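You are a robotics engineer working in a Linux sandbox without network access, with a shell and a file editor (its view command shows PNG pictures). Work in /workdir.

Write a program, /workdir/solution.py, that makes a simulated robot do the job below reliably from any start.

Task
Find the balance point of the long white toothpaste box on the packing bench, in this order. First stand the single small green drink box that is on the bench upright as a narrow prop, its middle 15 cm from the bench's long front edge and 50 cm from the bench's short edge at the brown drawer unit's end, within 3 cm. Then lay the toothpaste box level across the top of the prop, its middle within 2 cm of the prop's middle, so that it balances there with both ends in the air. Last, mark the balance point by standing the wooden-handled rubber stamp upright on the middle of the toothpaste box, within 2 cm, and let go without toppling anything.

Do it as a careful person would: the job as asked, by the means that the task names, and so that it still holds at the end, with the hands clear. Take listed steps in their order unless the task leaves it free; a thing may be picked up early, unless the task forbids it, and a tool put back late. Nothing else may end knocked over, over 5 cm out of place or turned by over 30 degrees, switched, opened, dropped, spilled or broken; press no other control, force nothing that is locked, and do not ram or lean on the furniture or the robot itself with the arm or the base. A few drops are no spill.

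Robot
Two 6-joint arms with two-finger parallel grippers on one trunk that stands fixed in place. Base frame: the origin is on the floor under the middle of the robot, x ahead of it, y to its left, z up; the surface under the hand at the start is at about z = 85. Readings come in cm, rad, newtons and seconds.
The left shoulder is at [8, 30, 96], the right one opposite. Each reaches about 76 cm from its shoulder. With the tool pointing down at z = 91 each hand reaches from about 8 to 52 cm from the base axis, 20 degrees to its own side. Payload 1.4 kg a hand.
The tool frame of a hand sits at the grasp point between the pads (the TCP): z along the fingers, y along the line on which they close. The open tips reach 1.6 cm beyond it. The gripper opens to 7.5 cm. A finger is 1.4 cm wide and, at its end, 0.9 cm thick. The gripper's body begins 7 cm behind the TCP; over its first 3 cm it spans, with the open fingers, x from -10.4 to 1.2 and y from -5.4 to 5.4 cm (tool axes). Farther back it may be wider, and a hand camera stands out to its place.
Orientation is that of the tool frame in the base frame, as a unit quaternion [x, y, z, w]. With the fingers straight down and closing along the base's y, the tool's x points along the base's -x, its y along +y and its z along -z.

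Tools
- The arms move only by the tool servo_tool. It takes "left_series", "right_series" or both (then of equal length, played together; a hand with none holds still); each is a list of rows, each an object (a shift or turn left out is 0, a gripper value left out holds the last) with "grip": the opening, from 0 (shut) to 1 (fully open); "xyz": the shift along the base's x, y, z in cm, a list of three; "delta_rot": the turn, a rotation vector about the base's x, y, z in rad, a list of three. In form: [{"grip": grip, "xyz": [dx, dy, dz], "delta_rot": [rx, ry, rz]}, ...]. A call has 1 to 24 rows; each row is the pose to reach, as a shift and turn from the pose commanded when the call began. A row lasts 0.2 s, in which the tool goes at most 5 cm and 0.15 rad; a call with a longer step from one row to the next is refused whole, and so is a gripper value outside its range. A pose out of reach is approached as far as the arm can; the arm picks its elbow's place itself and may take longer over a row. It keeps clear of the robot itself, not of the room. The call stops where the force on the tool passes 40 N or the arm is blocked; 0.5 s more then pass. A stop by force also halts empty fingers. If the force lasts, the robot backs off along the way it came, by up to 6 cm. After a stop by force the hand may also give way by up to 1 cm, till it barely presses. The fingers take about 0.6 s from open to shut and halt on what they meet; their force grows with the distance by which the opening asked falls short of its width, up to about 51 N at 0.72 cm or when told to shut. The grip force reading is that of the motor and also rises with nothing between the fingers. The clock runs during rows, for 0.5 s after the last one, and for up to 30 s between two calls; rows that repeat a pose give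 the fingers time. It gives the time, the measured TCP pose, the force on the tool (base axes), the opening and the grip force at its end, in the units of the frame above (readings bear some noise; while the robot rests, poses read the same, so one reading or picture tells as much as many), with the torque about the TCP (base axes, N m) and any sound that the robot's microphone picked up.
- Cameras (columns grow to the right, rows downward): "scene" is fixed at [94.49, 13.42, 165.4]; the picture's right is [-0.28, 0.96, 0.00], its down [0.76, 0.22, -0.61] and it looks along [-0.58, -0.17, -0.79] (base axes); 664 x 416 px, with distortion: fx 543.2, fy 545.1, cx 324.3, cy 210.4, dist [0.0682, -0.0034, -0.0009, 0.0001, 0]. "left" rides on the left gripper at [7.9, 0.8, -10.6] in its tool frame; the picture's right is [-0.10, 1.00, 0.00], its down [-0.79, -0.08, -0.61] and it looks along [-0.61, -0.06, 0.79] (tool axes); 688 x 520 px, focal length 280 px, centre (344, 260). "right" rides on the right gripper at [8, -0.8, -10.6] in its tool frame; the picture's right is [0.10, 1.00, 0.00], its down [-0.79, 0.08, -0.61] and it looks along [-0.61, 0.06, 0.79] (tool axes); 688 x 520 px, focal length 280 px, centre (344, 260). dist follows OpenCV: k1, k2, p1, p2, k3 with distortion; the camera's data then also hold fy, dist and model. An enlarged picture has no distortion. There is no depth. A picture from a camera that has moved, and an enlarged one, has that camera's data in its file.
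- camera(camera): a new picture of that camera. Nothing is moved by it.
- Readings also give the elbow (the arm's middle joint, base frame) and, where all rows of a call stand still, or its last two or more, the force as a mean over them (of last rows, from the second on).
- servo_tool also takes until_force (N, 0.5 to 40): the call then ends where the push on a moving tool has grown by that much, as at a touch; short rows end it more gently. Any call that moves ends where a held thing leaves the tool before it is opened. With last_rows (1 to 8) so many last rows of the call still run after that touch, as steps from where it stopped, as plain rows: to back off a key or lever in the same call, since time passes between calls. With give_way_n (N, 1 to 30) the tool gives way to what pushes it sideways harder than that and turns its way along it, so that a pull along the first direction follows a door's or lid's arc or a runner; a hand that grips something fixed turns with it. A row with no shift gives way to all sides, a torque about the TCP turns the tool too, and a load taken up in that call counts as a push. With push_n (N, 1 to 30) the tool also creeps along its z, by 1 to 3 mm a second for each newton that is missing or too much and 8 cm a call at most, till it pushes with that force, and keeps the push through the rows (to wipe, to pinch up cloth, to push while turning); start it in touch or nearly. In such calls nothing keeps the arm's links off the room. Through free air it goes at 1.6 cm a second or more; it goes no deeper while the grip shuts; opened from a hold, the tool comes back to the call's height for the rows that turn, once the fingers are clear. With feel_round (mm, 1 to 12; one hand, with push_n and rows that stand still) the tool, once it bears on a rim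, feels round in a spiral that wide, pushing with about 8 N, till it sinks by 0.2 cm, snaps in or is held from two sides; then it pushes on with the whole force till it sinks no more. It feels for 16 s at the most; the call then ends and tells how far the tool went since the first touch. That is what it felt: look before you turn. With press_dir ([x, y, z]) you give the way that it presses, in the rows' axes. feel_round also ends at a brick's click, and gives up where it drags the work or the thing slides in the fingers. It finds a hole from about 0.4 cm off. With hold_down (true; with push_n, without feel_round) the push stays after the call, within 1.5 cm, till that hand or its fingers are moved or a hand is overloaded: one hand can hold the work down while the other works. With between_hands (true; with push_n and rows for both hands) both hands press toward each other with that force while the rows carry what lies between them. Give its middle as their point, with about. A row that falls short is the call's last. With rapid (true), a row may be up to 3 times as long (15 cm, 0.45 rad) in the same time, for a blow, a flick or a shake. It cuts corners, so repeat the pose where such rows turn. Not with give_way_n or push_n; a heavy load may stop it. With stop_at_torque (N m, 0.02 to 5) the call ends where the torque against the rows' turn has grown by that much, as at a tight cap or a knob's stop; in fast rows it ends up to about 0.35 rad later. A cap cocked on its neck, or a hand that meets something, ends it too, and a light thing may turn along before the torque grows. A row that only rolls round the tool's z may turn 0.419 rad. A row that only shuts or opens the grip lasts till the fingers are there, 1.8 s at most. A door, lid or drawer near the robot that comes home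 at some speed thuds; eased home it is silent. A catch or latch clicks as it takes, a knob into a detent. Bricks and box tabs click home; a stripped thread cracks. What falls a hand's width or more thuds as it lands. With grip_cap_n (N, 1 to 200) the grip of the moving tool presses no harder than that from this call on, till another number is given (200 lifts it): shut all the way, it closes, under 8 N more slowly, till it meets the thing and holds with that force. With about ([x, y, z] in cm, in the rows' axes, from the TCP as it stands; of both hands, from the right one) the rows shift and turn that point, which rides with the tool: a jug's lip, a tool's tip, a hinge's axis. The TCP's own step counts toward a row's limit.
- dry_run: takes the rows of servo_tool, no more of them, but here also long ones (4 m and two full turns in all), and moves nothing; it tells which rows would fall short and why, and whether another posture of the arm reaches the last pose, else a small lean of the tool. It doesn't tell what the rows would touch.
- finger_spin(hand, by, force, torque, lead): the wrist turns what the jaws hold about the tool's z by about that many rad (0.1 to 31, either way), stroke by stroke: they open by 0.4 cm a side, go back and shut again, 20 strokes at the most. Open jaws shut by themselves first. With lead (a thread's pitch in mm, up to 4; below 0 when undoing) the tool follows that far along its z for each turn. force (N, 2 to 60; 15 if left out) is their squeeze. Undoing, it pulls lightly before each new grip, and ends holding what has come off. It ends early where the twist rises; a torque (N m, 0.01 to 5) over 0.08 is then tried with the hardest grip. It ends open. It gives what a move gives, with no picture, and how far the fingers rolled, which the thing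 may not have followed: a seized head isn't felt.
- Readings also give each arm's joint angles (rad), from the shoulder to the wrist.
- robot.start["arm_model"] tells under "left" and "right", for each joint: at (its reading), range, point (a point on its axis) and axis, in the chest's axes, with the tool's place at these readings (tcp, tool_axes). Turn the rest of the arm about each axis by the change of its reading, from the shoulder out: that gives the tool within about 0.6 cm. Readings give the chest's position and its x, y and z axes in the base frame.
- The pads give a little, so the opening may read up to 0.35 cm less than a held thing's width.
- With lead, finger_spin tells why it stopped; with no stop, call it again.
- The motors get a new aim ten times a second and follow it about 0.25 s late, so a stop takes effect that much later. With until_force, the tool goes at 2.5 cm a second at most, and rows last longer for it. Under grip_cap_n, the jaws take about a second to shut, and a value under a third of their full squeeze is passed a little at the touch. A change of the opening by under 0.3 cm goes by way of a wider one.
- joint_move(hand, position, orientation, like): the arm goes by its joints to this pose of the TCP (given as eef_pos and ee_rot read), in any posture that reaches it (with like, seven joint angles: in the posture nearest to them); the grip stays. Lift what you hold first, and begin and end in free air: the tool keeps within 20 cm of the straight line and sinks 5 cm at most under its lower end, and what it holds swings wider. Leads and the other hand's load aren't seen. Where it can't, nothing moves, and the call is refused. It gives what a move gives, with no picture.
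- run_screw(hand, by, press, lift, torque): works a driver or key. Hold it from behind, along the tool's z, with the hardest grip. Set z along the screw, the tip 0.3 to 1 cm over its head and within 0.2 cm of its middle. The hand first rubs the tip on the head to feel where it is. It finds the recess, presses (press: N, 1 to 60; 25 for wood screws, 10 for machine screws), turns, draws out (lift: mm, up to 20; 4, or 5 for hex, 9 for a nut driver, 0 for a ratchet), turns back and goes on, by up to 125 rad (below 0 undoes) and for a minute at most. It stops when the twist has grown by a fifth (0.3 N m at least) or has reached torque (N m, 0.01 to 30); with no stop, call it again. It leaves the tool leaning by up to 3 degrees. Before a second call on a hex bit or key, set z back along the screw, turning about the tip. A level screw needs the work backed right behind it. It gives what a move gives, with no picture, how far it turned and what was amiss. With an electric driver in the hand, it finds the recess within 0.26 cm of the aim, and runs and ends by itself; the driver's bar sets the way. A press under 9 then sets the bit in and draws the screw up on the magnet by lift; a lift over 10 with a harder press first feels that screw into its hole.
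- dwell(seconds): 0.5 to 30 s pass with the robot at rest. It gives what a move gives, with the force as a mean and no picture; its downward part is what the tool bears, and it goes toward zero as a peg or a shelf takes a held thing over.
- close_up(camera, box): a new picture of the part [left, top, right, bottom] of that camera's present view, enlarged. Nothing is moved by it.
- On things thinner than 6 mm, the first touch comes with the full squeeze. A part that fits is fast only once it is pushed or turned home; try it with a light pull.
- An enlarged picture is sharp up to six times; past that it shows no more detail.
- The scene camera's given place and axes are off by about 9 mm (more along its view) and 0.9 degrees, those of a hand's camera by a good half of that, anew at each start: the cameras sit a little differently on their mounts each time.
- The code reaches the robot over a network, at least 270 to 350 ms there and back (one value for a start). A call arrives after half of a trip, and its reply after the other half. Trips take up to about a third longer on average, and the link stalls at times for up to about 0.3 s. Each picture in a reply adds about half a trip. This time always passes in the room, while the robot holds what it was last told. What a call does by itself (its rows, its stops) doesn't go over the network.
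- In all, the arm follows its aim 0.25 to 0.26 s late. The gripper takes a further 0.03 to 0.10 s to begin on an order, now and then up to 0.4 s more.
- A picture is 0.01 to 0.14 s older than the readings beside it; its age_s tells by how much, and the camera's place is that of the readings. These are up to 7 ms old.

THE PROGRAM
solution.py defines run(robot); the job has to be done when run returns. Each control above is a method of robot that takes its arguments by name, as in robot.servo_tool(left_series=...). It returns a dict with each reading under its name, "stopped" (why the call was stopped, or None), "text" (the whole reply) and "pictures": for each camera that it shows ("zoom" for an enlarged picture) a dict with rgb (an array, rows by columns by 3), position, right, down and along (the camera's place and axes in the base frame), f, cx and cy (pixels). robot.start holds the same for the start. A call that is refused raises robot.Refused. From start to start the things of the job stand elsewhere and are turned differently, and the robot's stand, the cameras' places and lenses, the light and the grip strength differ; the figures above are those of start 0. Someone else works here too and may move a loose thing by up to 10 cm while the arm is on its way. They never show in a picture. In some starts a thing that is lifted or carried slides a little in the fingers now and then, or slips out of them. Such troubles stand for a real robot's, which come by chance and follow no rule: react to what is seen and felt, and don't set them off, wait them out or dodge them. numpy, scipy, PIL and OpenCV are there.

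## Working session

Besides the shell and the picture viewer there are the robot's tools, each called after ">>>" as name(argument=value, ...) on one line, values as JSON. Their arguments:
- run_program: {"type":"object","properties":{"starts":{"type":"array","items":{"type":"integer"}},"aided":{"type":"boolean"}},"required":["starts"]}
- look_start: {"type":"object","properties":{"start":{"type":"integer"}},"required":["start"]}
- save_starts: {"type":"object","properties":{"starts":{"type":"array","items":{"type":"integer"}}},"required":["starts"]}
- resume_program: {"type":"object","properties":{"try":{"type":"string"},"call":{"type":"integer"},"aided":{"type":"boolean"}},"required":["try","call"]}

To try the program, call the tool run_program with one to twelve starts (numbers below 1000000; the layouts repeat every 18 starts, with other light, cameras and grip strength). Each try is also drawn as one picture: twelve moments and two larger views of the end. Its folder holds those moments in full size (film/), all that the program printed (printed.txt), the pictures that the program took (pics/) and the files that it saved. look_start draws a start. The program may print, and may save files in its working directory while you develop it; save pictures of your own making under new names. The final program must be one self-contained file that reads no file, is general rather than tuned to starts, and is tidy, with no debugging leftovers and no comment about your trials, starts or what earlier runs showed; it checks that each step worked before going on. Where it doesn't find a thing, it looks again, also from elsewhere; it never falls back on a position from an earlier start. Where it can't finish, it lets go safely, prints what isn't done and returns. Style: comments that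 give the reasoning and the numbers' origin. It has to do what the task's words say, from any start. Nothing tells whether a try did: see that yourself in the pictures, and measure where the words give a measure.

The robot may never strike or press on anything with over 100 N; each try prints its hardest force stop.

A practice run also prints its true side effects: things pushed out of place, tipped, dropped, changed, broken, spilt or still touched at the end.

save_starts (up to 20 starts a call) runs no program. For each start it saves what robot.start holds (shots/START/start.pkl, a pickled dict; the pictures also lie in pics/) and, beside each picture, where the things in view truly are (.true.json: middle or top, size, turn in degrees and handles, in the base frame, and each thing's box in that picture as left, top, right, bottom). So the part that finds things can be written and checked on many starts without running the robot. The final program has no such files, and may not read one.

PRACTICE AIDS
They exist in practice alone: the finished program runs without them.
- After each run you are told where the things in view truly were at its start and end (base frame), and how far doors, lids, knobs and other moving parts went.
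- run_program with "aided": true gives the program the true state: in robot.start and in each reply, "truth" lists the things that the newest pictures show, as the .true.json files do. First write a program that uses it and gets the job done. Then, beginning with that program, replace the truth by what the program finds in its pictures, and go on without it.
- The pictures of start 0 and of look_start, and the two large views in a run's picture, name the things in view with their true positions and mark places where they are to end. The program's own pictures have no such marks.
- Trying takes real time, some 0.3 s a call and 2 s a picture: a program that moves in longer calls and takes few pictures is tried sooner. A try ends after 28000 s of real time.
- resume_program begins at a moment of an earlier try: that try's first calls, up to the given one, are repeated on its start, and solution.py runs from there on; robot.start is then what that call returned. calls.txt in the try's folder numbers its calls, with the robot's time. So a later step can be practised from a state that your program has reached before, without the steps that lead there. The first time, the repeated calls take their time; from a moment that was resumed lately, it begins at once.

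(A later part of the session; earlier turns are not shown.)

```bash
cd /workdir; cat src/c_vision.py
```

```text
# ---------------------------------------------------------------------------- fitting to pictures

def read(image, pixels):
    return cv2.remap(image, np.atleast_2d(pixels[..., 0]).astype(np.float32),
                     np.atleast_2d(pixels[..., 1]).astype(np.float32), cv2.INTER_LINEAR,
                     borderMode=cv2.BORDER_REPLICATE).reshape(pixels.shape[:-1] + image.shape[2:])


def given_pose(picture):
    axes = np.c_[picture["right"], picture["down"], picture["along"]]
    return pose(rotation(rotvec(axes)), picture["position"])


class Lens:
    """A pinhole camera; `camera` is the estimate of its pose."""

    def __init__(self, camera, f, centre):
        self.camera, self.f, self.centre = camera, f, centre

    def pixels(self, points):
        """Pixel places of points that are given in the camera's frame."""
        return self.f * points[..., :2] / np.maximum(points[..., 2:], 0.1) + self.centre - 0.5

    def rays(self, pixels):
        return np.concatenate([(pixels + 0.5 - self.centre) / self.f, np.ones(pixels.shape[:-1] + (1,))], -1)

    def normals(self, points, along):
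        tangent = unit(self.pixels(points + 0.02 * along) - self.pixels(points))
        return tangent[..., ::-1] * [-1, 1]


class View(Lens):
    """One picture, free of distortion. `robot` are the robot's solids that may hide things in it."""
    COARSE = 4      # pixels to a cell of the depth map of what hides things

    def __init__(self, picture, camera, robot):
        super().__init__(camera, picture["f"], np.array([picture["cx"], picture["cy"]], float))
        self.rgb = picture["rgb"]
        if picture.get("dist") is not None:
            ideal = np.array([[self.f, 0, self.centre[0]], [0, self.f, self.centre[1]], [0, 0, 1]])
            real = ideal.copy()
            real[1, 1] = picture.get("fy", self.f)
            self.rgb = cv2.undistort(self.rgb, real, np.array(picture["dist"], float), None, ideal)
        self.robot, self.size = robot, np.array(self.rgb.shape[1::-1])
        log = np.log(cv2.GaussianBlur(self.rgb.astype(np.float32), (0, 0), 0.9) + 6)
        self.colour = np.dstack([log.mean(2), log[..., 0] - log[..., 1], log[..., 2] - log[..., 1]])
        # Shadows change brightness alone, so a change of chroma counts for more as an edge.
        self.contrast = self.colour * np.float32([1, 2.5, 2.5])
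        self.grey, self.cache = np.zeros(3, np.float32), {}

    def cover(self, solids):
        """A coarse map of the depth at which the robot or these solids end the view, with a margin round them."""
        cells = (np.dstack(np.meshgrid(*[np.arange(-(-n // self.COARSE)) for n in self.size])) + 0.5) * self.COARSE
        rays, depth = self.rays(cells - 0.5), np.full(cells.shape[:2], 1e6, np.float32)
        to_camera = inverse(self.camera.pose())
        for solid in self.robot + solids:
            solid = solid.at(to_camera)
            if solid.corners[:, 2].max() > 0:
                corners = np.clip(self.pixels(solid.corners), 0, self.size) / self.COARSE
                (left, top), (right, bottom) = corners.min(0).astype(int), np.ceil(corners.max(0)).astype(int)
                part = np.s_[top:bottom, left:right]
                depth[part] = np.minimum(depth[part], solid.entry(np.zeros(3), rays[part]))
        return cv2.erode(depth, np.ones((3, 3)))

    def sees(self, points, cover):
        """Which points (camera's frame) lie within the picture and in front of the cover."""
        pixels = self.pixels(points)
        within = (pixels > 3).all(-1) & (pixels < self.size - 4).all(-1) & (points[..., 2] > 1.5)
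        cells = (pixels * within[..., None] / self.COARSE).astype(int)
        return within & (points[..., 2] < cover[cells[..., 1], cells[..., 0]] + 0.4)

    def likeness(self, kind, reach=0):
        """For each pixel, how surely the kind's colour lies within `reach` pixels of it."""
        if (kind, reach) not in self.cache:
            image = kind.likeness(self.colour - self.grey).astype(np.float32)
            self.cache[kind, reach] = cv2.dilate(image, np.ones((2 * reach + 1,) * 2))
        return self.cache[kind, reach]

    def edges(self, shrink):
        """For 12 directions of the normal, how surely such an edge lies within about two pixels of the shrunk picture."""
        if shrink not in self.cache:
            small = cv2.resize(self.contrast, None, fx=1 / shrink, fy=1 / shrink, interpolation=cv2.INTER_AREA)
            dx, dy = (cv2.Sobel(small, cv2.CV_32F, *order) / 8 for order in ((1, 0), (0, 1)))
            xx, xy, yy = (dx * dx).sum(2), (dx * dy).sum(2), (dy * dy).sum(2)
            maps = []
            for angle in np.arange(12) * np.pi / 12:
                c, s = np.cos(angle), np.sin(angle)
                across = np.sqrt(abs(c * c * xx + 2 * c * s * xy + s * s * yy))
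                strength = np.maximum(across - 2 * np.sqrt(abs(xx + yy - across ** 2)), 0).astype(np.float32)
                maps.append(cv2.GaussianBlur(cv2.dilate(strength / (strength + 0.03), np.ones((3, 3))), (0, 0), 1))
            self.cache[shrink] = np.array(maps)
        return self.cache[shrink]


def marks_in(view, kind, T):
    """The marks of a thing at pose T, in the camera's frame; and that pose in the camera's frame."""
    relative = inverse(view.camera.pose()) @ T
    marks, turn = kind.marks(inverse(relative)[:3, 3]), relative[:3, :3].T
    return Marks(apply(relative, marks.points), marks.along @ turn, marks.outward @ turn,
                 apply(relative, marks.inside), apply(relative, marks.outside)), relative


def colour_match(view, kind, cover, inside, outside, doubt=0):
    """Mean likeness inside less that outside. `doubt` more points count as misses, to the harm of hidden poses."""
    depth = np.median(inside[..., 2])
    reach = int(np.clip(kind.colour_reach * view.f / max(depth, 1), 0, 12) + 0.5)
    means = []
    for points, image in ((inside, view.likeness(kind, reach)), (outside, view.likeness(kind))):
        seen = view.sees(points, cover)
        values = read(image, view.pixels(points)) if points.size else seen
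        means.append((values * seen).sum(-1) / (seen.sum(-1) + doubt + 1e-6))
    return means[0] - means[1]


def rate(view, kind, marks, cover, moved, shrink):
    """Rough scores of many poses at once; `moved` takes n points to their (poses x n) places."""
    points, maps = moved(marks.points), view.edges(shrink)
    normals = view.normals(marks.points, marks.along)
    direction = np.round(np.arctan2(normals[:, 1], normals[:, 0]) / np.pi * 12).astype(int) % 12
    seen = view.sees(points, cover)
    cells = ((view.pixels(points) + 0.5) * seen[..., None] / shrink).astype(int)
    cells = np.minimum(cells, np.array(maps.shape[:0:-1]) - 1)
    edge = (maps[direction, cells[..., 1], cells[..., 0]] * seen).sum(1) / (seen.sum(1) + 0.25 * seen.shape[1] + 1)
    if not len(marks.inside):
        return edge
    return edge + colour_match(view, kind, cover, moved(marks.inside), moved(marks.outside), 0.25 * len(marks.inside))


class Sighting:
    """A kind's outline at a node's pose, matched to the nearest edges within `window` cm in one view."""

    def __init__(self, view, kind, node, cover, window):
        self.lens, self.kind, self.node = Lens(view.camera, view.f, view.centre), kind, node
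        marks, relative = marks_in(view, kind, node.pose())
        seen = view.sees(marks.points, cover)
        self.share, self.score = seen.mean() if len(seen) else 0.0, 0.0
        self.usable = seen.sum() >= 12
        if not self.usable:
            return
        points, outward = marks.points[seen], marks.outward[seen]
        pixels, normals = view.pixels(points), view.normals(points, marks.along[seen])
        per_cm = view.f / points[:, 2]
        # Across each edge point, the step in colour over 1.4 mm (three pixels at least), averaged along the edge.
        offsets = np.outer(window * per_cm + 1.5, np.linspace(-1, 1, 33))
        places = pixels[:, None] + offsets[..., None] * normals[:, None]
        half = (np.maximum(1.5, 0.07 * per_cm)[:, None] * normals)[:, None]
        step = np.mean([read(view.contrast, places + half + k * half[..., ::-1] * [-1, 1])
                        - read(view.contrast, places - half + k * half[..., ::-1] * [-1, 1]) for k in (-1.5, 0, 1.5)], 0)
        step = np.linalg.norm(step, axis=2)
        peak = np.zeros(step.shape, bool)
        peak[:, 1:-1] = (step[:, 1:-1] >= step[:, 2:]) & (step[:, 1:-1] >= step[:, :-2])
        strength = peak * step / (step + 0.07)      # a step of 7 % is about the faintest that stands out of the grain
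        # Where the thing's colour should end, an edge counts fully only if it does; that passes over shadows and print.
        side = np.sign(np.sum((view.pixels(points + 0.02 * outward) - pixels) * normals, 1))[:, None]
        fall = side * (read(view.likeness(kind), places - 1.3 * half) - read(view.likeness(kind), places + 1.3 * half))
        strength *= np.where(side == 0, 1, 0.5 + 0.5 * np.clip(2.5 * fall, -0.5, 1))
        strength *= np.exp(-np.linspace(-1, 1, 33) ** 2)
        best = np.arange(len(points)), strength.argmax(1)
        self.points, self.found, self.normals = apply(inverse(relative), points), places[best], normals
        # An edge is good to 0.7 pixels and 0.6 mm, a rounded fold or bulging end to 1.5 mm. Neighbouring points
        # err alike, so all together count as about 16 independent ones.
        self.noise = np.hypot(0.7, np.where(outward.any(1), 0.06, 0.15) * per_cm)
        self.weight = strength[best] ** 2 * min(1, 16 / len(points)) / self.noise ** 2
        self.edge = strength[best].mean()
        self.colour = colour_match(view, kind, cover, marks.inside, marks.outside) if len(marks.inside) else self.edge
        self.score = np.sqrt(self.edge * max(self.colour, 0))

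    @property
    def good(self):
        return self.score > self.kind.pass_mark and self.share > 0.3

    @property
    def merit(self):
        return self.score * self.share ** 0.25

    def equations(self, camera, T, leniency):
        """Normal equations for a small motion (shift, turn about the origin) from pose T; outliers are weighted down."""
        world = apply(T, self.points)
        points = apply(inverse(camera), world)
        miss = np.sum((self.found - self.lens.pixels(points)) * self.normals, 1)
        gradient = np.c_[self.normals, -np.sum(self.normals * points[:, :2], 1) / points[:, 2]]
        gradient = gradient * self.lens.f / points[:, 2:] @ camera[:3, :3].T
        jacobian = np.hstack([gradient, np.cross(world, gradient)])
        weighted = jacobian.T * self.weight / (1 + (miss / (leniency * self.noise)) ** 2)
        return weighted @ jacobian, weighted @ miss


class Adjustment:
    """One Gauss-Newton step on the unknowns behind some sightings; with `fixed_cameras`, only on the things'."""

    def __init__(self, sightings, leniency, fixed_cameras=False):
        poses = {node: node.pose() for node in {node for s in sightings for node in (s.node, s.lens.camera)}}
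        motions = {node: node.motions() for node in poses}
        relatives = [{} for _ in sightings]     # the motion of each thing relative to the camera that saw it
        for s, relative in zip(sightings, relatives):
            for u, M in motions[s.node] + ([] if fixed_cameras else [(u, -M) for u, M in motions[s.lens.camera]]):
                relative[u] = relative.get(u, 0) + M
        self.unknowns = list(dict.fromkeys(u for relative in relatives for u in relative))
        first = {u: 6 * k for k, u in enumerate(self.unknowns)}
        sigma, self.start = (np.concatenate(v) for v in zip(*[(u.sigma, u.x) for u in self.unknowns]))
        self.H, b, self.parts = np.diag(sigma ** -2), -self.start / sigma ** 2, []
        for s, relative in zip(sightings, relatives):
            columns, M = np.concatenate([first[u] + np.arange(6) for u in relative]), np.hstack(list(relative.values()))
            H6, b6 = s.equations(poses[s.lens.camera], poses[s.node], leniency)
            self.H[np.ix_(columns, columns)] += M.T @ H6 @ M
            b[columns] += M.T @ b6
            self.parts.append((columns, M, H6, b6))
        self.step = np.linalg.solve(self.H, b)

    def take(self, share=1.0):
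        for u, x in zip(self.unknowns, (self.start + share * self.step).reshape(-1, 6)):
            u.x = x

    def surprises(self, count):
        """For each of the last sightings, its chi-square against what all the others say; about 6 if it is sound."""
        covariance, result = np.linalg.inv(self.H), []
        for columns, M, H6, b6 in self.parts[-count:]:
            left = b6 - H6 @ M @ self.step[columns]
            scatter = H6 - H6 @ M @ covariance[np.ix_(columns, columns)] @ M.T @ H6
            result.append(left @ np.linalg.lstsq(scatter, left, rcond=1e-11)[0])
        return result


def refine(view, kind, T, sigma, cover):
    """Pull an outline from pose T onto the picture's edges, in ever narrower windows."""
    node = Node(T, sigma)
    for window in (0.7, 0.55, 0.4, 0.3, 0.2):
        sighting = Sighting(view, kind, node, cover, window)
        if not sighting.usable:
            return sighting
        for leniency in (12 * window, 6 * window):
            Adjustment([sighting], leniency, fixed_cameras=True).take()
    return Sighting(view, kind, node, cover, 0.15)


def search(view, kind, poses, shifts, sigma, cover, tries=3):
    """Rate each of the poses at each of the shifts, refine the best few, and give the best sighting."""
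    in_camera = shifts @ view.camera.pose()[:3, :3]
    depth = max((inverse(view.camera.pose()) @ poses[0])[2, 3], 8)
    shrink = max(1.0, round(0.17 * view.f / depth * 2) / 2)     # about 1.7 mm a pixel, to suit shifts 4 to 5 mm apart
    rated = []
    for T in poses:
        scores = rate(view, kind, marks_in(view, kind, T)[0], cover, lambda p: p + in_camera[:, None], shrink)
        rated.append((scores.max(), nudge(T, shifts[scores.argmax()])))
    rated.sort(key=lambda pair: -pair[0])
    return max((refine(view, kind, T, sigma, cover) for _, T in rated[:tries]), key=lambda s: s.merit)


def emblem_shows(kind, T, views, covers):
    """How much darker (in log brightness) the places of the emblem are than those across their faces' middles."""
    patch, contrasts = grid(span(0.25, 0.25), [0], span(0.25, 0.25)) + kind.emblem, []
    for (view, cover), side in itertools.product(zip(views, covers), (-1, 1)):
        relative = inverse(view.camera.pose()) @ T
        points = apply(relative, np.array([patch * [side, side, 1], patch * [-side, side, -1]]))
        if -side * relative[:3, 1] @ unit(relative[:3, 3]) > 0.35 and view.sees(points, cover).all():
            dark, plain = read(view.colour, view.pixels(points))[..., 0].mean(1)
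            contrasts.append(plain - dark)
    return np.mean(contrasts) if contrasts else 0.0
```

```bash
cd /workdir; cat src/d_arm.py
```

```text
# ------------------------------------------------------------------------------------- the arms

class Arm:
    """Kinematics, shape and state of one arm. Joint vectors are as the motors read them."""
    # N cm per rad, fitted to how far the joints give under a held load.
    STIFFNESS = np.array([8000, 8000, 8000, 1000, 1000, 1000])
    FINGER = [(0.7, 0, 1.6), (0.7, 0.3, 1.6), (0.2, 0, 1.6), (-1, 0, 0.9), (-1, 0.3, 0.9), (1, 2.05, -5.3),
              (-6.5, 0, -7), (-6.5, 2, -7), (1.2, 0, -7), (1.2, 2, -7)]     # round OpenFingers.TRACE, up to the body
    LINK = 9.0      # the links and wrist motors are no thicker than this

    def __init__(self, start, hand):
        model, chest = start["arm_model"][hand], np.array(start["chest position"])
        self.hand, self.side = hand, 1 if hand == "left" else -1
        self.real = [k for k, axis in enumerate(model["axis"]) if np.any(axis)]    # one entry is a placeholder
        self.zero, self.limits = np.array(model["at"])[self.real], np.array(model["range"])[self.real]
        self.points, self.axes = np.array(model["point"])[self.real] + chest, unit(np.array(model["axis"])[self.real])
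        self.tool = pose(rotation(rotvec(np.array(model["tool_axes"]).T)), model["tcp"] + chest)
        # The readings are off by 2 to 6 degrees in all, most of it in the wrist.
        self.offsets = Unknown(np.array([0.8, 1.8, 1.8, 2.5, 2, 2.5]) * DEG)
        self.shot, self.held = None, None   # the latest Shot; the held Thing
        self.grasp, self.seat = None, None  # its pose in the tool as last measured, and as it sits square to the pads
        self.borne = 0.0                    # the weight that the command allows for
        self.read(start)
        self.given_mount = inverse(self.chain(self.joints)[0]) @ given_pose(start["pictures"][hand])
        self.mount = self.given_mount
        self.fingers = [Solid(np.array(self.FINGER) * [1, side, 1]) for side in (-1, 1)]
        # The gripper's body as described, its motor, and the camera with its stalk as the pictures show them.
        self.parts = [Solid.box((11.6, 11.6, 3.5), (-4.6, 0, -8.75)), Solid.box((7, 7, 10), (-4.4, 0, -15.5)),
                      Solid.box((11.4, 3, 4.4), (4.7, self.mount[1, 3], -11.9))]
        self.finger_skins = [finger.skin() for finger in self.fingers]
        self.part_skin = np.vstack([part.skin(2.0) for part in self.parts])

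    def read(self, reply):
        self.joints = np.array(reply[self.hand + "_joint angles"])[self.real]
        self.opening = reply[self.hand + "_gripper_width"]

    def chain(self, angles):
        """The tool's pose, and a point on and the direction of each joint's axis."""
        R, t, points, axes = np.eye(3), np.zeros(3), [], []
        for point, axis, angle in zip(self.points, self.axes, angles - self.zero):
            points.append(R @ point + t)
            axes.append(R @ axis)
            R = R @ rotation(axis * angle)
            t = points[-1] - R @ point
        return pose(R, t) @ self.tool, np.array(points), np.array(axes)

    def pose(self, joints=None):
        """Where the tool truly is at these joint readings (or the present ones), as well as is known."""
        T = self.chain((self.joints if joints is None else joints) + self.offsets.x)[0]
        return nudge(T, self.shot.x[:3], self.shot.x[3:]) if self.shot else T

    def solve(self, T, seed=None, margin=0.12):
        """Joint readings that bring the tool to T, `margin` within their ranges; None if there are none."""
        if self.shot:
            T = nudge(T, -self.shot.x[:3], -self.shot.x[3:])
        low, high = self.limits[:, 0] + margin, self.limits[:, 1] - margin
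        low[2] += 3 * margin    # a nearly straight elbow cannot lift, and a command past the reach is cut short
        joints = (self.zero if seed is None else seed).copy()
        for _ in range(25):
            now, points, axes = self.chain(joints + self.offsets.x)
            error = np.r_[(T[:3, 3] - now[:3, 3]) / 20, rotvec(T[:3, :3] @ now[:3, :3].T)]
            if np.linalg.norm(error) < 5e-4:
                return joints
            J = np.vstack([np.cross(axes, now[:3, 3] - points).T / 20, axes.T])
            change = np.linalg.solve(J.T @ J + 1e-3 * np.eye(6), J.T @ error)
            before, joints = joints, np.clip(joints + change * min(1, 0.6 / abs(change).max()), low, high)
            if abs(joints - before).max() < 0.02 * np.linalg.norm(error):   # stuck at a limit
                break
        return None

    def droop(self, joints, weight):
        """What to add to a command so that the soft joints carry this weight (N) at the fingers."""
        T, points, axes = self.chain(joints)
        return weight * np.cross(axes, T[:3, 3] - points)[:, 2] / self.STIFFNESS

    def strain(self, joints):
        """A cost that grows as the joints near their limits, where no room is left for corrections."""
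        room = np.minimum(joints - self.limits[:, 0], self.limits[:, 1] - joints) - [0, 0, 0.4, 0, 0, 0]
        return 4 * np.sum(np.maximum(0, 0.7 - room) ** 2) + 0.1 * np.sum((joints - self.limits.mean(1))[3:] ** 2)

    def solids(self, for_own_camera=False):
        T, points = self.pose(), self.chain(self.joints + self.offsets.x)[1]
        hand = [f.at(pose(place=side * self.opening / 2 * Y)) for f, side in zip(self.fingers, (-1, 1))]
        hand = [solid.at(T) for solid in hand + self.parts[:2 if for_own_camera else 3]]
        return hand if for_own_camera else hand + [Solid.bar(a, b, self.LINK) for a, b in zip(points[1:], points[2:])]

    def skin(self, joints, opening):
        """The tool's pose, points on the fingers, points on the rest of the hand, and points along the links' middles."""
        T, points = self.pose(joints), self.chain(joints + self.offsets.x)[1]
        fingers = np.vstack([skin + side * opening / 2 * Y for skin, side in zip(self.finger_skins, (-1, 1))])
        links = np.vstack([np.linspace(a, b, 6) for a, b in zip(points[2:], points[3:])])
        return T, apply(T, fingers), apply(T, self.part_skin), links


class Shot(Unknown):
    """The pose of a hand's camera at one stop of the arm. Its own unknown is what the joint offsets leave over."""

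    def __init__(self, arm):
        # Measured against fitted camera poses: about 2 mm and 0.3 degrees, and twice that under a load.
        super().__init__(np.array(spread(0.2, 0.2, 0.3, 0.3)) * (2 if arm.held else 1))
        self.arm, self.joints, self.mount = arm, arm.joints.copy(), arm.mount

    def tool(self):
        return nudge(self.arm.chain(self.joints + self.arm.offsets.x)[0], self.x[:3], self.x[3:])

    def pose(self):
        return self.tool() @ self.mount

    def motions(self):
        T, points, axes = self.arm.chain(self.joints + self.arm.offsets.x)
        return [(self, twists_about(T[:3, 3])), (self.arm.offsets, np.vstack([np.cross(points, axes).T, axes.T]))]


class Hold(Unknown):
    """The pose of a held thing at one Shot. The pads centre and square it; it can slide between them and turn about them."""

    def __init__(self, shot, seen):
        play, seat = shot.arm.held.kind.play, shot.arm.seat[:3, :3]
        super().__init__([1.0, 0.12, 1.0, play, 5 * DEG, play])
        self.shot, self.guess = shot, pose(rotation(rotvec(seen[:3, :3] @ seat.T) * Y) @ seat, seen[:3, 3] * [1, 0, 1])

    def grasp(self):
        return nudge(self.guess, self.x[:3], self.x[3:])

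    def pose(self):
        return self.shot.tool() @ self.grasp()

    def motions(self):
        return [(self, twists_about(self.pose()[:3, 3]) @ np.kron(np.eye(2), self.shot.tool()[:3, :3]))] + self.shot.motions()
```

```bash
cd /workdir; cat src/e_world.py
```

```text
# --------------------------------------------------------------------------------- what is where

class Thing:
    """A loose thing. Its node is None while its place is unknown, and is renewed whenever it may have moved."""

    def __init__(self, kind):
        self.kind, self.node, self.support = kind, None, None      # the support is another Thing, or None for the bench

    def pose(self):
        return self.node.pose()

    def solids(self):
        return [solid.at(self.pose()) for solid in self.kind.solids]

    def corners(self):
        return np.vstack([solid.corners for solid in self.solids()])

    def top(self):
        return self.pose()[2, 3] + self.kind.drop(-self.pose())

    def floor(self):
        return self.support.top() if self.support else BENCH_Z

    def put(self, T):
        """Start a new estimate near pose T, at rest on its support. On another thing it shares that thing's errors."""
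        sigma = spread(3, 0.15, 1.5, 20) if self.support else spread(3, 0.04, 0.3, 20)
        self.node = Node(settled(self.kind, T, self.floor()), sigma)


def settled(kind, T, floor):
    """The pose nearest to T in which the kind rests on a level surface at height `floor`."""
    ups = [turn[2] * sign for turn in kind.rests() for sign in ([1, 1, 1], [-1, -1, 1])]
    up = T[:3, :3] @ max(ups, key=lambda up: up @ T[2, :3])
    level = nudge(T, turn=unit(np.cross(up, Z)) * np.arccos(min(1, up[2])))
    level[2, 3] = floor + kind.drop(level)
    return level


class World:
    """Takes the pictures and keeps the estimate of the bench, the things, the scene camera and the arms."""
    # How far one view's fit may leave the pose tried: enough for the camera's remaining error.
    SLACK = spread(1.5, 0.4, 1.5, 15)

    def __init__(self, robot):
        self.robot, start = robot, robot.start
        self.arms = {hand: Arm(start, hand) for hand in HANDS}
        # The scene camera is stated to be off by about 9 mm and 0.9 degrees.
        self.scene = Node(given_pose(start["pictures"]["scene"]), spread(0.8, 0.8, 0.7, 0.7))
        self.lenses = start["pictures"]
        self.drink, self.paste, self.stamp = Thing(DRINK), Thing(PASTE), Thing(STAMP)
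        self.stack, self.goods = [self.drink, self.paste, self.stamp], []
        self.front, self.end, self.end_guesses = None, None, []     # the bench's edges
        self.sightings, self.greys = [], {}

    # ---- pictures

    def resting(self):
        held = [arm.held for arm in self.arms.values()]
        return [thing for thing in self.stack + self.goods if thing.node and thing not in held]

    def solids(self, but=()):
        """The resting and held things."""
        solids = [solid for thing in self.resting() if thing not in but for solid in thing.solids()]
        return solids + [solid.at(arm.pose() @ arm.grasp) for arm in self.arms.values()
                         if arm.held and arm.held not in but for solid in arm.held.kind.solids]

    def camera(self, name):
        if name == "scene":
            return self.scene
        arm = self.arms[name]
        if arm.shot is None or abs(arm.shot.joints - arm.joints).max() > 0.003:
            arm.shot = Shot(arm)
        return arm.shot

    def view_of(self, name, picture):
        view = View(picture, self.camera(name), [s for a in self.arms.values() for s in a.solids(a.hand == name)])
        # Grey is the bench's median colour; where little of the bench shows, that camera's last grey is kept.
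        bench = apply(inverse(view.camera.pose()), grid(np.arange(38, 60), np.arange(-35, 42), [BENCH_Z]))
        bench = bench[view.sees(bench, view.cover(self.solids()))]
        if len(bench) > 60:
            self.greys[name] = np.median(read(view.colour, view.pixels(bench)), 0)
        view.grey = self.greys.get(name, np.median(view.colour, (0, 1)))
        return view

    def look(self, name, points=None):
        """A new picture, enlarged round the points if they are small in it."""
        lens = self.lenses[name]
        size = np.array(lens["rgb"].shape[1::-1])
        if points is not None:
            points = apply(inverse(self.camera(name).pose()), points)
            pixels = lens["f"] * points[:, :2] / np.maximum(points[:, 2:], 1) + [lens["cx"], lens["cy"]]
            pixels, margin = np.clip(pixels, 0, size), 4 * lens["f"] / max(points[:, 2].mean(), 1)
            # Finer than 0.5 mm a pixel is of no use: the edges themselves are rounder than that.
            share = max(((np.ptp(pixels, axis=0) + 2 * margin) / size).max(), margin / 80)
            if share < 0.75:
                low = np.clip((pixels.min(0) + pixels.max(0) - share * size) / 2, 0, (1 - share) * size)
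                box = [int(v) for v in (*low, *(low + share * size))]
                return self.view_of(name, self.robot.close_up(camera=name, box=box)["pictures"]["zoom"])
        return self.view_of(name, self.robot.camera(camera=name)["pictures"][name])

    def add(self, sightings):
        """Take sightings, given with their nodes, into the estimate. Gives the nodes of those that fit in."""
        for sighting, node in sightings:
            sighting.node = node
        new = [sighting for sighting, _ in sightings]
        while new:
            trial = Adjustment(self.sightings + new, 100)
            trial.take()
            surprises = Adjustment(self.sightings + new, 100).surprises(len(new))
            # An outline that sits on the wrong edges can score well, but would bend the whole estimate.
            if max(surprises) < 45:
                self.sightings += new
                for leniency in (12, 4, 2):
                    Adjustment(self.sightings, leniency).take()
                break
            trial.take(0)
            del new[np.argmax(surprises)]
        return [sighting.node for sighting in new]

    # ---- the cameras

    def fit_mount(self, arm, picture):
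        """Find how the camera sits on the hand from where it sees its own open fingers."""
        view = View(picture, Node(arm.given_mount, np.ones(6)), [])
        view.grey = np.percentile(view.colour[:view.size[1] * 2 // 3], 60, axis=(0, 1))
        # The mount is stated to be off by about 5 mm and 0.5 degrees.
        sighting = search(view, FINGERS, [pose()], grid(*[span(1.6, 0.2)] * 3), spread(0.5, 0.5, 0.4, 0.4), view.cover([]))
        if sighting.good:
            arm.mount, arm.shot = inverse(sighting.node.pose()) @ arm.given_mount, None
        return sighting.good

    def calibrate(self, name):
        """Match a hand's view to the known things, though its camera may be turned by up to 9 degrees."""
        view, things = self.look(name), self.resting()
        turns = np.array([rotation(turn) for turn in grid(span(9, 0.75), span(9, 0.75), span(8, 2)) * DEG])
        cover, camera = view.cover([]), view.camera.pose()
        scores = sum(rate(view, thing.kind, marks_in(view, thing.kind, thing.pose())[0], cover,
                          lambda points: points @ turns, 3.0) for thing in things)
        seeming = camera @ pose(turns[np.argmax(scores)].T) @ inverse(camera)
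        shifts = grid(span(2, 0.5), span(2, 0.5), span(3, 3)) @ camera[:3, :3].T
        found = []
        for thing in things:
            cover = view.cover([solid.at(seeming) for solid in self.solids(but=[thing])])
            sighting = search(view, thing.kind, [seeming @ thing.pose()], shifts, spread(1.5, 1.5, 2, 4), cover)
            if sighting.good:
                found.append((sighting, thing.node))
        if len(found) < 2 or len(self.add(found)) < 2:  # one thing alone may be a false match
            return False
        self.confirm(things, [self.look(name, np.vstack([thing.corners() for thing in things]))])
        return True

    def confirm(self, things, views):
        """Those of the things that show where they are expected. Their sightings also pin down the cameras."""
        found = []
        for view, thing in itertools.product(views, things):
            cover = view.cover(self.solids(but=[thing]))
            sighting = refine(view, thing.kind, thing.pose(), spread(0.6, 0.6, 1, 3), cover)
            if sighting.good and sighting.share > 0.45 and np.linalg.norm(sighting.node.x[:3]) < 0.9:
                found.append((sighting, thing.node))
        nodes = self.add(found)
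        return [thing for thing in things if thing.node in nodes]

    # ---- the bench

    def sweep(self, view, edge, lines):
        """Try rows of lines in the bench's plane, from the bench's middle outward, for the first long step in colour."""
        relative = inverse(view.camera.pose()) @ np.array(lines)
        points = np.einsum("abij,nj->abni", relative[..., :3, :3], edge.marks(None).points) + relative[..., None, :3, 3]
        flat, along = points.reshape(-1, *points.shape[2:]), (relative[..., :3, :3] @ edge.along).reshape(-1, 1, 3)
        cover, pixels, normals = view.cover(self.solids()), view.pixels(flat), view.normals(flat, along)
        # A step shows both near the line and farther from it; a joint between floor tiles or a soft shadow does not.
        near, far = [np.linalg.norm(read(view.contrast, pixels + k * normals) - read(view.contrast, pixels - k * normals),
                                    axis=-1) for k in (1.5, 5)]
        step, seen = np.clip(2 * near - 0.5 * far, 0, far), view.sees(flat, cover)
        scores = ((seen * step / (step + 0.07)).sum(1) / (seen.sum(1) + 8)).reshape(points.shape[:2])
        best = scores.max(1)
        if best.max() < 0.3:
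            return None
        first = np.argmax(best > max(0.3, 0.7 * best.max()))
        first += best[first:first + 6].argmax()
        sighting = refine(view, edge, lines[first][scores[first].argmax()], spread(1, 0.01, 0.01, 1), cover)
        return sighting if sighting.good else None

    def find_front(self, view):
        """The robot stands within reach of the front edge, and nearly square to it."""
        sighting = self.sweep(view, FRONT_EDGE, [[pose(rotation(yaw * Z), (x, 0, BENCH_Z)) for yaw in span(6, 0.75) * DEG]
                                                 for x in np.arange(46, 20, -0.25)])
        if sighting:
            self.front = Node(sighting.node.pose(), spread(5, 0.02, 0.02, 5))
            self.add([(sighting, self.front)])

    def find_end(self, view):
        """The short edge is square to the front edge. A shadow's rim can pass for it, so two views have to agree."""
        sighting = self.sweep(view, END_EDGE, [[self.front.pose() @ pose(place=(FROM_FRONT, y, 0)) @ pose(rotation(yaw * Z))
                                                for yaw in span(2, 1) * DEG] for y in np.arange(35, 80, 0.2)])
        if sighting:
            agreeing = [s for s in self.end_guesses if abs(s.node.pose()[1, 3] - sighting.node.pose()[1, 3]) < 2]
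            self.end_guesses.append(sighting)
            if agreeing:
                self.end = Node(sighting.node.pose(), spread(5, 0.02, 0.02, 2))
                self.add([(s, self.end) for s in agreeing + [sighting]])

    def prop_place(self):
        front = self.front.pose()
        return apply(front, (FROM_FRONT, (inverse(front) @ self.end.pose())[1, 3] - FROM_END, 0))

    # ---- the things

    def candidates(self, view, thing):
        """Sightings of a thing anywhere on the bench, best first: each patch of its colour is tried in each way of resting."""
        kind, camera, others = thing.kind, view.camera.pose(), self.solids(but=[thing])
        cover, length = view.cover(others), np.linalg.norm(kind.size)
        per_cm = view.f / np.linalg.norm(camera[:3, 3] - [50, 0, BENCH_Z])
        alike = view.cover([solid for other in self.resting() if other.kind is kind for solid in other.solids()])
        unexplained = cv2.resize(alike, view.size.tolist(), interpolation=cv2.INTER_NEAREST) > 1e5
        patches = cv2.morphologyEx((unexplained & (view.likeness(kind) > 0.5)).astype(np.uint8), cv2.MORPH_CLOSE,
                                   np.ones((int((0.3 + 8 * kind.colour_reach) * per_cm) + 1,) * 2))
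        _, _, stats, middles = cv2.connectedComponentsWithStats(patches)
        found = []
        for (_, _, width, height, area), middle in zip(stats[1:], middles[1:]):
            ray = camera[:3, :3] @ view.rays(middle)
            for k, turns in enumerate(kind.outlines()[:1 if kind is PINK else None]):     # these are never handled
                depth = (BENCH_Z + kind.drop(turns[0]) - camera[2, 3]) / ray[2]
                place = camera[:3, 3] + depth * ray
                # Within the arms' reach, and at least 3 square cm of colour.
                if depth > 0 and 25 < place[0] < 78 and abs(place[1]) < 55 and area * (depth / view.f) ** 2 > 3:
                    # A patch shorter or longer than the thing leaves more doubt about where its middle is.
                    reach = min(9, 2.5 + abs(np.hypot(width, height) * depth / view.f - length) / 2)
                    shifts = grid(span(reach, 0.5), span(reach, 0.5), [0])
                    shifts = shifts[distances(place + shifts, others).min(0) > 0.5]
                    if len(shifts):
                        sighting = search(view, kind, [pose(turn, place) for turn in turns], shifts, self.SLACK, cover)
                        found.append((sighting.merit * (0.9 if k else 1), sighting))    # in doubt, it has not fallen
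        return [sighting for _, sighting in sorted(found, key=lambda pair: -pair[0])]

    def find(self, thing, view, name):
        """Search a whole view for a thing on the bench, and make sure of it in an enlarged one."""
        thing.node, thing.support = None, None
        for rough in self.candidates(view, thing)[:3]:
            T = settled(thing.kind, rough.node.pose(), BENCH_Z)
            # Two things cannot be in one place, though one may lean on the other.
            if rough.score > 0.3 and distances(apply(T, thing.kind.skin), self.solids()).min() > -1:
                close = view if thing.kind is PINK else self.look(name, apply(T, thing.kind.skin))
                if self.relocate(thing, [close], T):
                    return True
        return False

    def find_on(self, thing, support, views):
        """Search the top of a support, where a thing may have stayed when it slipped."""
        kind, top = thing.kind, np.r_[support.pose()[:2, 3], support.top()]
        poses = [pose(turn, top + kind.drop(turn) * Z) for turns in kind.outlines() for turn in turns]
        T, found = self.agreed(kind, views, [view.cover(self.solids()) for view in views], poses[0], poses,
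                               grid(span(3, 0.5), span(3, 0.5), [0]), self.SLACK)
        thing.support = support
        return len(found) > 1 and self.relocate(thing, views, settled(kind, T, top[2]))

    def find_goods(self, view, name):
        """The pink boxes stand next to the things of the job: they are to be kept clear of, and are good landmarks."""
        while len(self.goods) < 4 and self.find(thing := Thing(PINK), view, name):
            self.goods.append(thing)

    def agreed(self, kind, views, covers, T, poses, shifts, slack):
        """The pose that the views together bear out best, and their sightings of it. T and each view's own best are tried."""
        near = grid(*[span(0.8, 0.4)] * 3)      # the cameras may disagree by this much

        def borne_out(guess):
            found = [search(view, kind, [guess], near, slack, cover) for view, cover in zip(views, covers)]
            return [s for s in found if s.good and apart(s.node.pose(), guess)[0] < 1.8]

        options = [borne_out(T)]
        if sum(s.merit for s in options[0]) < 0.7 * len(views):
            bests = [search(view, kind, poses, shifts, slack, cover) for view, cover in zip(views, covers)]
            options += [borne_out(s.node.pose()) for s in bests if s.good]
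        found = max(options, key=lambda found: sum(s.merit for s in found) * (1.05 if found is options[0] else 1))
        return max(found, key=lambda s: s.merit).node.pose() if found else None, found

    def relocate(self, thing, views, T, reach=1.6):
        """Measure a resting thing anew within `reach` of pose T. Tells whether it is there."""
        kind, covers = thing.kind, [view.cover(self.solids(but=[thing])) for view in views]

        def near(T):
            poses = [nudge(T, turn=k * kind.yaw_step * Z) for k in span(2 * reach, 1)]
            return self.agreed(kind, views, covers, T, poses, grid(span(reach, 0.4), span(reach, 0.4), [0]), self.SLACK)

        T, found = near(T)
        if found and kind.emblem:
            # The emblems are less than half as bright as their faces; print and glare make up to a fifth.
            options = [T @ pose(turn) for turn in kind.lookalikes() if (T[:3, :3] @ turn)[2, 2] > -0.7]
            shows = [emblem_shows(kind, option, views, covers) for option in options]
            if options and max(shows) > max(0.35, emblem_shows(kind, T, views, covers) + 0.3):
                T, found = near(settled(kind, options[np.argmax(shows)], thing.floor()))
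        if found:
            before = thing.node
            thing.put(T)
            if self.add([(s, thing.node) for s in found]):
                return True
            thing.node = before
        return False

    def relocate_held(self, arm, views):
        """Measure how the held thing sits in the fingers. Tells whether it is seen there."""
        thing, shot = arm.held, self.camera(arm.hand)
        tool, covers = shot.tool(), [view.cover(self.solids(but=[thing])) for view in views]
        poses = [tool @ pose(rotation(angle * Y)) @ arm.grasp for angle in span(30, 3) * DEG]
        shifts = grid(span(2.4, 0.4), [0], span(2.4, 0.4)) @ tool[:3, :3].T
        T, found = self.agreed(thing.kind, views, covers, tool @ arm.grasp, poses, shifts, spread(0.6, 0.6, 4, 5))
        hold = found and Hold(shot, inverse(tool) @ T)
        if not self.add([(s, hold) for s in found]):
            return False
        thing.node, arm.grasp = hold, hold.grasp()
        return True
```

```bash
cd /workdir; cat src/f_plan.py
```

```text
# -------------------------------------------------------------------------------------- planning

class Setback(Exception):
    """A step did not work; the job goes on from a new look."""


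class Goal:
    """Where a thing is to rest: on the middle of a support, or at a spot on the bench (a function, as estimates change)."""

    def __init__(self, support=None, spot=None, turns=None):
        self.support, self.spot, self.fixed_turns = support, spot, turns

    def point(self):
        return np.r_[self.support.pose()[:2, 3], self.support.top()] if self.support else self.spot()

    def pose(self, kind, turn, height=0.0):
        return pose(turn, self.point() + (kind.drop(turn) + height) * Z)

    def turns(self, kind, T):
        """The turns in which a thing that now has pose T may rest here, each with a cost."""
        if self.fixed_turns:
            return [(0.0, turn) for turn in self.fixed_turns]
        level = settled(kind, T, 0)[:3, :3]
        # If it has fallen, the shortest turn stands it up. At a pinch the toothpaste box will balance on its side.
        ways = [(0, rotation(unit(np.cross(level[:, 2], Z)) * lean(level)) @ level)]
        ways += [(25, level)] * int(kind is PASTE and level[2, 2] < 0.9)
        turns = [(cost, rotation(yaw * Z) @ turn) for cost, turn in ways for yaw in np.arange(0, 360, 15) * DEG]
        # Lengthwise on its support a thing has the most to stand on.
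        along = self.support.pose()[:3, 0] if self.support else np.zeros(3)
        return [(cost + 1 - (turn[:, 0] @ along) ** 2, turn) for cost, turn in turns]


Plan = namedtuple("Plan", "cost arm thing goal grasp width turn")    # grasp: the thing's pose in the tool


class Planner:
    """Chooses grips, placings and routes that the arms can reach with room to spare."""
    BACK, LIFT = 7.0, 3.5   # the hand comes in along its fingers from this far; things are lifted and lowered by this
    FAR = 2.8               # the room kept on the way, where the hand trails its command by up to 1 cm
    # The plate that carries the arms, the mast and the shoulders, as the scene camera shows them.
    TRUNK = [Solid.box((28, 92, 10), (4, 0, 81)), Solid.box((10, 10, 80), (-2, 0, 125)),
             Solid.box((10, 10, 14), (7, 30, 93)), Solid.box((10, 10, 14), (7, -30, 93))]

    def __init__(self, world, near):
        self.world, self.near = world, near     # near: the room kept where the cameras guide the hand

    def obstacles(self, arm, but=()):
        front = self.world.front.pose() if self.world.front else pose(place=(20, 0, BENCH_Z))
        # The bench; its rear half is stocked with goods up to 12 cm tall, and its right end has a scale, a till and a crate.
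        room = [Solid.box((80, 300, 10), (40, 0, -5)), Solid.box((40, 300, 12), (59, 0, 6)),
                Solid.box((40, 100, 6), (45, -80, 3))]
        other = [solid for a in self.world.arms.values() if a is not arm for solid in a.solids()]
        return [solid.at(front) for solid in room] + self.TRUNK + other + self.world.solids(but=[*but, arm.held])

    def gaps(self, arm, joints, obstacles, opening=OPEN, laden=False):
        """The room between the arm and each obstacle. The fingers are seen by their camera and need 8 mm less."""
        T, fingers, hand, links = arm.skin(joints, opening)
        points = [fingers, hand, links] + ([apply(T @ arm.grasp, arm.held.kind.skin)] if laden else [])
        extra = np.concatenate([np.full(len(p), e) for p, e in zip(points, (0.8, 0, -arm.LINK / 2, 0))])
        return (distances(np.vstack(points), obstacles) + extra).min(1)

    def room_at(self, arm, tool):
        """The least room round the open hand and its arm with the tool at this pose; none if that is out of reach."""
        joints = arm.solve(tool, arm.joints)
        return -np.inf if joints is None else self.gaps(arm, joints, self.obstacles(arm)).min()

    def backed(self, tool):
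        return tool @ pose(place=-self.BACK * Z)

    def stance_cost(self, arm, tool, obstacles):
        """The cost of taking or leaving a thing with the tool at this pose; infinite if that cannot be done."""
        joints, cost, seed = [], 0.0, None
        if tool[2, 3] - 15 * tool[2, 2] < BENCH_Z + 6:      # the gripper's motor would come down to the bench
            return np.inf
        for T in (tool, self.backed(tool), nudge(tool, self.LIFT * Z)):
            seed = arm.solve(T, seed)
            if seed is None:
                return np.inf
            joints.append(seed)
        gaps = np.min([self.gaps(arm, q, obstacles) for q in joints + [(joints[0] + joints[1]) / 2]], axis=0)
        if gaps.min() < self.near:
            return np.inf
        return max(map(arm.strain, joints)) + 0.3 * np.sum(np.maximum(0, 3.5 - gaps) ** 2)

    def picks(self, thing, T, but=(), also=()):
        """The ways to take a thing that rests at pose T, as (cost, arm, grasp, width); `also` are further obstacles."""
        floor = T[2, 3] - thing.kind.drop(T)
        for arm in self.world.arms.values():
            obstacles = self.obstacles(arm, [*but, thing]) + [solid.at(T) for solid in thing.kind.solids] + list(also)
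            across = 0.08 * max(0, -arm.side * T[1, 3])     # an arm that reaches across passes over the other things
            for (point, line, width, cost), side in itertools.product(thing.kind.grips(T[:3, :3]), (-1, 1)):
                point, line = apply(T, point), side * T[:3, :3] @ line
                point[2] = max(point[2], floor + 2.4)       # the tips reach 1.6 cm beyond the TCP
                heading = np.arctan2(line[1], line[0]) - np.pi / 2
                for tilt in np.array([40, 50, 30, 35, 45, 55, 20, 10, 0, -10, -20, -30, -40, -50]) * DEG:
                    tool = tool_pose(point, heading, tilt)
                    total = cost + across + self.stance_cost(arm, tool, obstacles)
                    if total < np.inf:
                        yield total, arm, inverse(tool) @ T, width

    def best(self, thing, T, goal, picks, but=(), enough=0.0):
        """The cheapest plan that joins one of the picks to the goal (or the first that costs less than `enough`)."""
        kind, best, known = thing.kind, None, {}
        neighbours = self.world.solids(but=[*but, thing, goal.support])
        turns = [(cost, turn) for cost, turn in goal.turns(kind, T)
                 if distances(apply(goal.pose(kind, turn), kind.skin), neighbours).min() > self.near]
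        obstacles = {arm: self.obstacles(arm, [*but, thing]) for arm in self.world.arms.values()}
        picks = sorted(picks, key=lambda pick: pick[0])
        for (pick_cost, arm, grasp, width), (turn_cost, turn) in itertools.product(picks, turns):
            if best and (best.cost < enough or pick_cost + turn_cost > best.cost):
                continue
            tool = goal.pose(kind, turn) @ inverse(grasp)
            key = arm, *(tool[:3] * [20, 20, 20, 2]).round().ravel()
            if key not in known:
                known[key] = self.stance_cost(arm, tool, obstacles[arm])
            cost = pick_cost + turn_cost + known[key]
            if cost < (best.cost if best else np.inf):
                best = Plan(cost, arm, thing, goal, grasp, width, turn)
        return best

    def plan(self, thing, goal):
        """A plan that brings the thing to its goal; failing that, one that clears the way or sets it down handier."""
        world, T = self.world, thing.pose()
        stack = [other for other in world.resting() if other in world.stack]
        bare = [other for other in stack if not any(load.support is other for load in stack)]
        if thing not in bare:
            return self.plan_aside(next(other for other in bare if other.support))
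        picks = list(self.picks(thing, T))
        plan = self.best(thing, T, goal, picks)
        if plan:    # a thing that is needed later must not be shut in by this one
            placed = [solid.at(goal.pose(thing.kind, plan.turn)) for solid in thing.kind.solids]
            for later in stack[stack.index(thing) + 1:]:
                if not any(self.picks(later, later.pose(), [thing], placed)):
                    return self.plan_aside(later) or plan
            return plan
        in_the_way = (other for other in bare[::-1] if other not in (thing, goal.support)
                      and self.best(thing, T, goal, self.picks(thing, T, [other]), [other], np.inf))
        return (picks and self.plan_aside(thing, picks, onward=goal)
                or next(filter(None, (self.plan_aside(other, away_from=thing) for other in in_the_way)), None))

    def free_spots(self, thing, near, away_from=None):
        """Spots on the front of the bench, clear of the other things and of the prop's place; nearest first."""
        world, radius = self.world, np.linalg.norm(thing.kind.size[:2]) / 2
        spots = apply(world.front.pose(), grid(np.arange(10, 24, 4), np.arange(-30, 38, 4), [0]))
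        room = distances(spots + Z, world.solids(but=[thing])).min(0) - radius
        for place in [world.prop_place()] + ([away_from.pose()[:3, 3]] if away_from else []):
            room = np.minimum(room, np.linalg.norm((spots - place)[:, :2], axis=1) - radius - 10)
        order = np.argsort(np.linalg.norm(spots - near, axis=1) - 3 * np.minimum(room, 8))
        return [spots[k] for k in order if room[k] > 2]

    def plan_aside(self, thing, picks=None, onward=None, away_from=None, T=None):
        """A plan that sets the thing down on a free spot; with `onward`, so that it can be brought to that goal from there."""
        T = thing.pose() if T is None else T
        picks = picks or list(self.picks(thing, T))
        level = settled(thing.kind, T, 0)[:3, :3]
        for spot in self.free_spots(thing, T[:3, 3], away_from)[:24:4]:
            plain = [rotation(yaw * Z) @ level for yaw in np.arange(0, 360, 30) * DEG]
            if not onward:
                plan = self.best(thing, T, Goal(spot=spot.copy), picks) or self.best(thing, T, Goal(None, spot.copy, plain), picks)
                if plan:
                    return plan
                continue
            plans = []
            for turn in plain:
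                plan = self.best(thing, T, Goal(None, spot.copy, [turn]), picks)
                there = plan and plan.goal.pose(thing.kind, turn)
                second = plan and self.best(thing, there, onward, self.picks(thing, there), enough=4)
                if second:
                    plans.append(plan._replace(cost=plan.cost + second.cost))
            if plans:
                return min(plans, key=lambda plan: plan.cost)
        return None

    def route(self, arm, goal):
        """Joint vectors that lead to the goal's in straight lines with room to spare, over up to two points on the way."""
        obstacles, ends = self.obstacles(arm), [arm.joints, goal]

        def room(joints):
            return self.gaps(arm, joints, obstacles, arm.opening, bool(arm.held)).min()

        # The ends may be closer to things than the way between them; the room asked for grows with the distance from them.
        first, last = (arm.pose(joints) for joints in ends)
        tight = [(T[:3, 3], room(joints) - 0.3) for T, joints in zip((first, last), ends)]
        stops, half_turn = list(ends), rotvec(last[:3, :3] @ first[:3, :3].T) / 2
        for share, turn, height, back in itertools.product((0, 0.5, 1), range(3), (7, 12, 18, 24, 31), (0, 10)):
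            place = first[:3, 3] + share * (last[:3, 3] - first[:3, 3]) - back * X
            place[2] = BENCH_Z + height
            joints = arm.solve(pose(rotation(turn * half_turn) @ first[:3, :3], place), (ends[0] + ends[1]) / 2, 0.08)
            if joints is not None and room(joints) > self.FAR:
                stops.append(joints)
        poses, known = [arm.pose(joints) for joints in stops], {}

        def length(a, b):
            return np.dot(apart(poses[a], poses[b]), (1, 12)) + 3

        def clear(a, b):
            if (a, b) not in known:
                line = np.linspace(stops[a], stops[b], int(length(a, b) / 2) + 2)[1:]
                known[a, b] = all(room(q) > min(self.FAR, *(r + 0.12 * np.linalg.norm(arm.pose(q)[:3, 3] - p) for p, r in tight))
                                  for q in line[np.argsort(abs(np.linspace(-1, 1, len(line))))])
            return known[a, b]

        lengths = np.array([[length(a, b) for b in range(len(stops))] for a in range(len(stops))])
        ways = [(0, *between, 1) for n in range(3) for between in itertools.permutations(range(2, len(stops)), n)]
        for way in sorted(ways, key=lambda way: lengths[way[:-1], way[1:]].sum()):
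            if all(known.get(leg, True) for leg in zip(way, way[1:])) and all(clear(*leg) for leg in zip(way, way[1:])):
                return [stops[k] for k in way[1:]]
        raise Setback(f"no clear way for the {arm.hand} arm")
```

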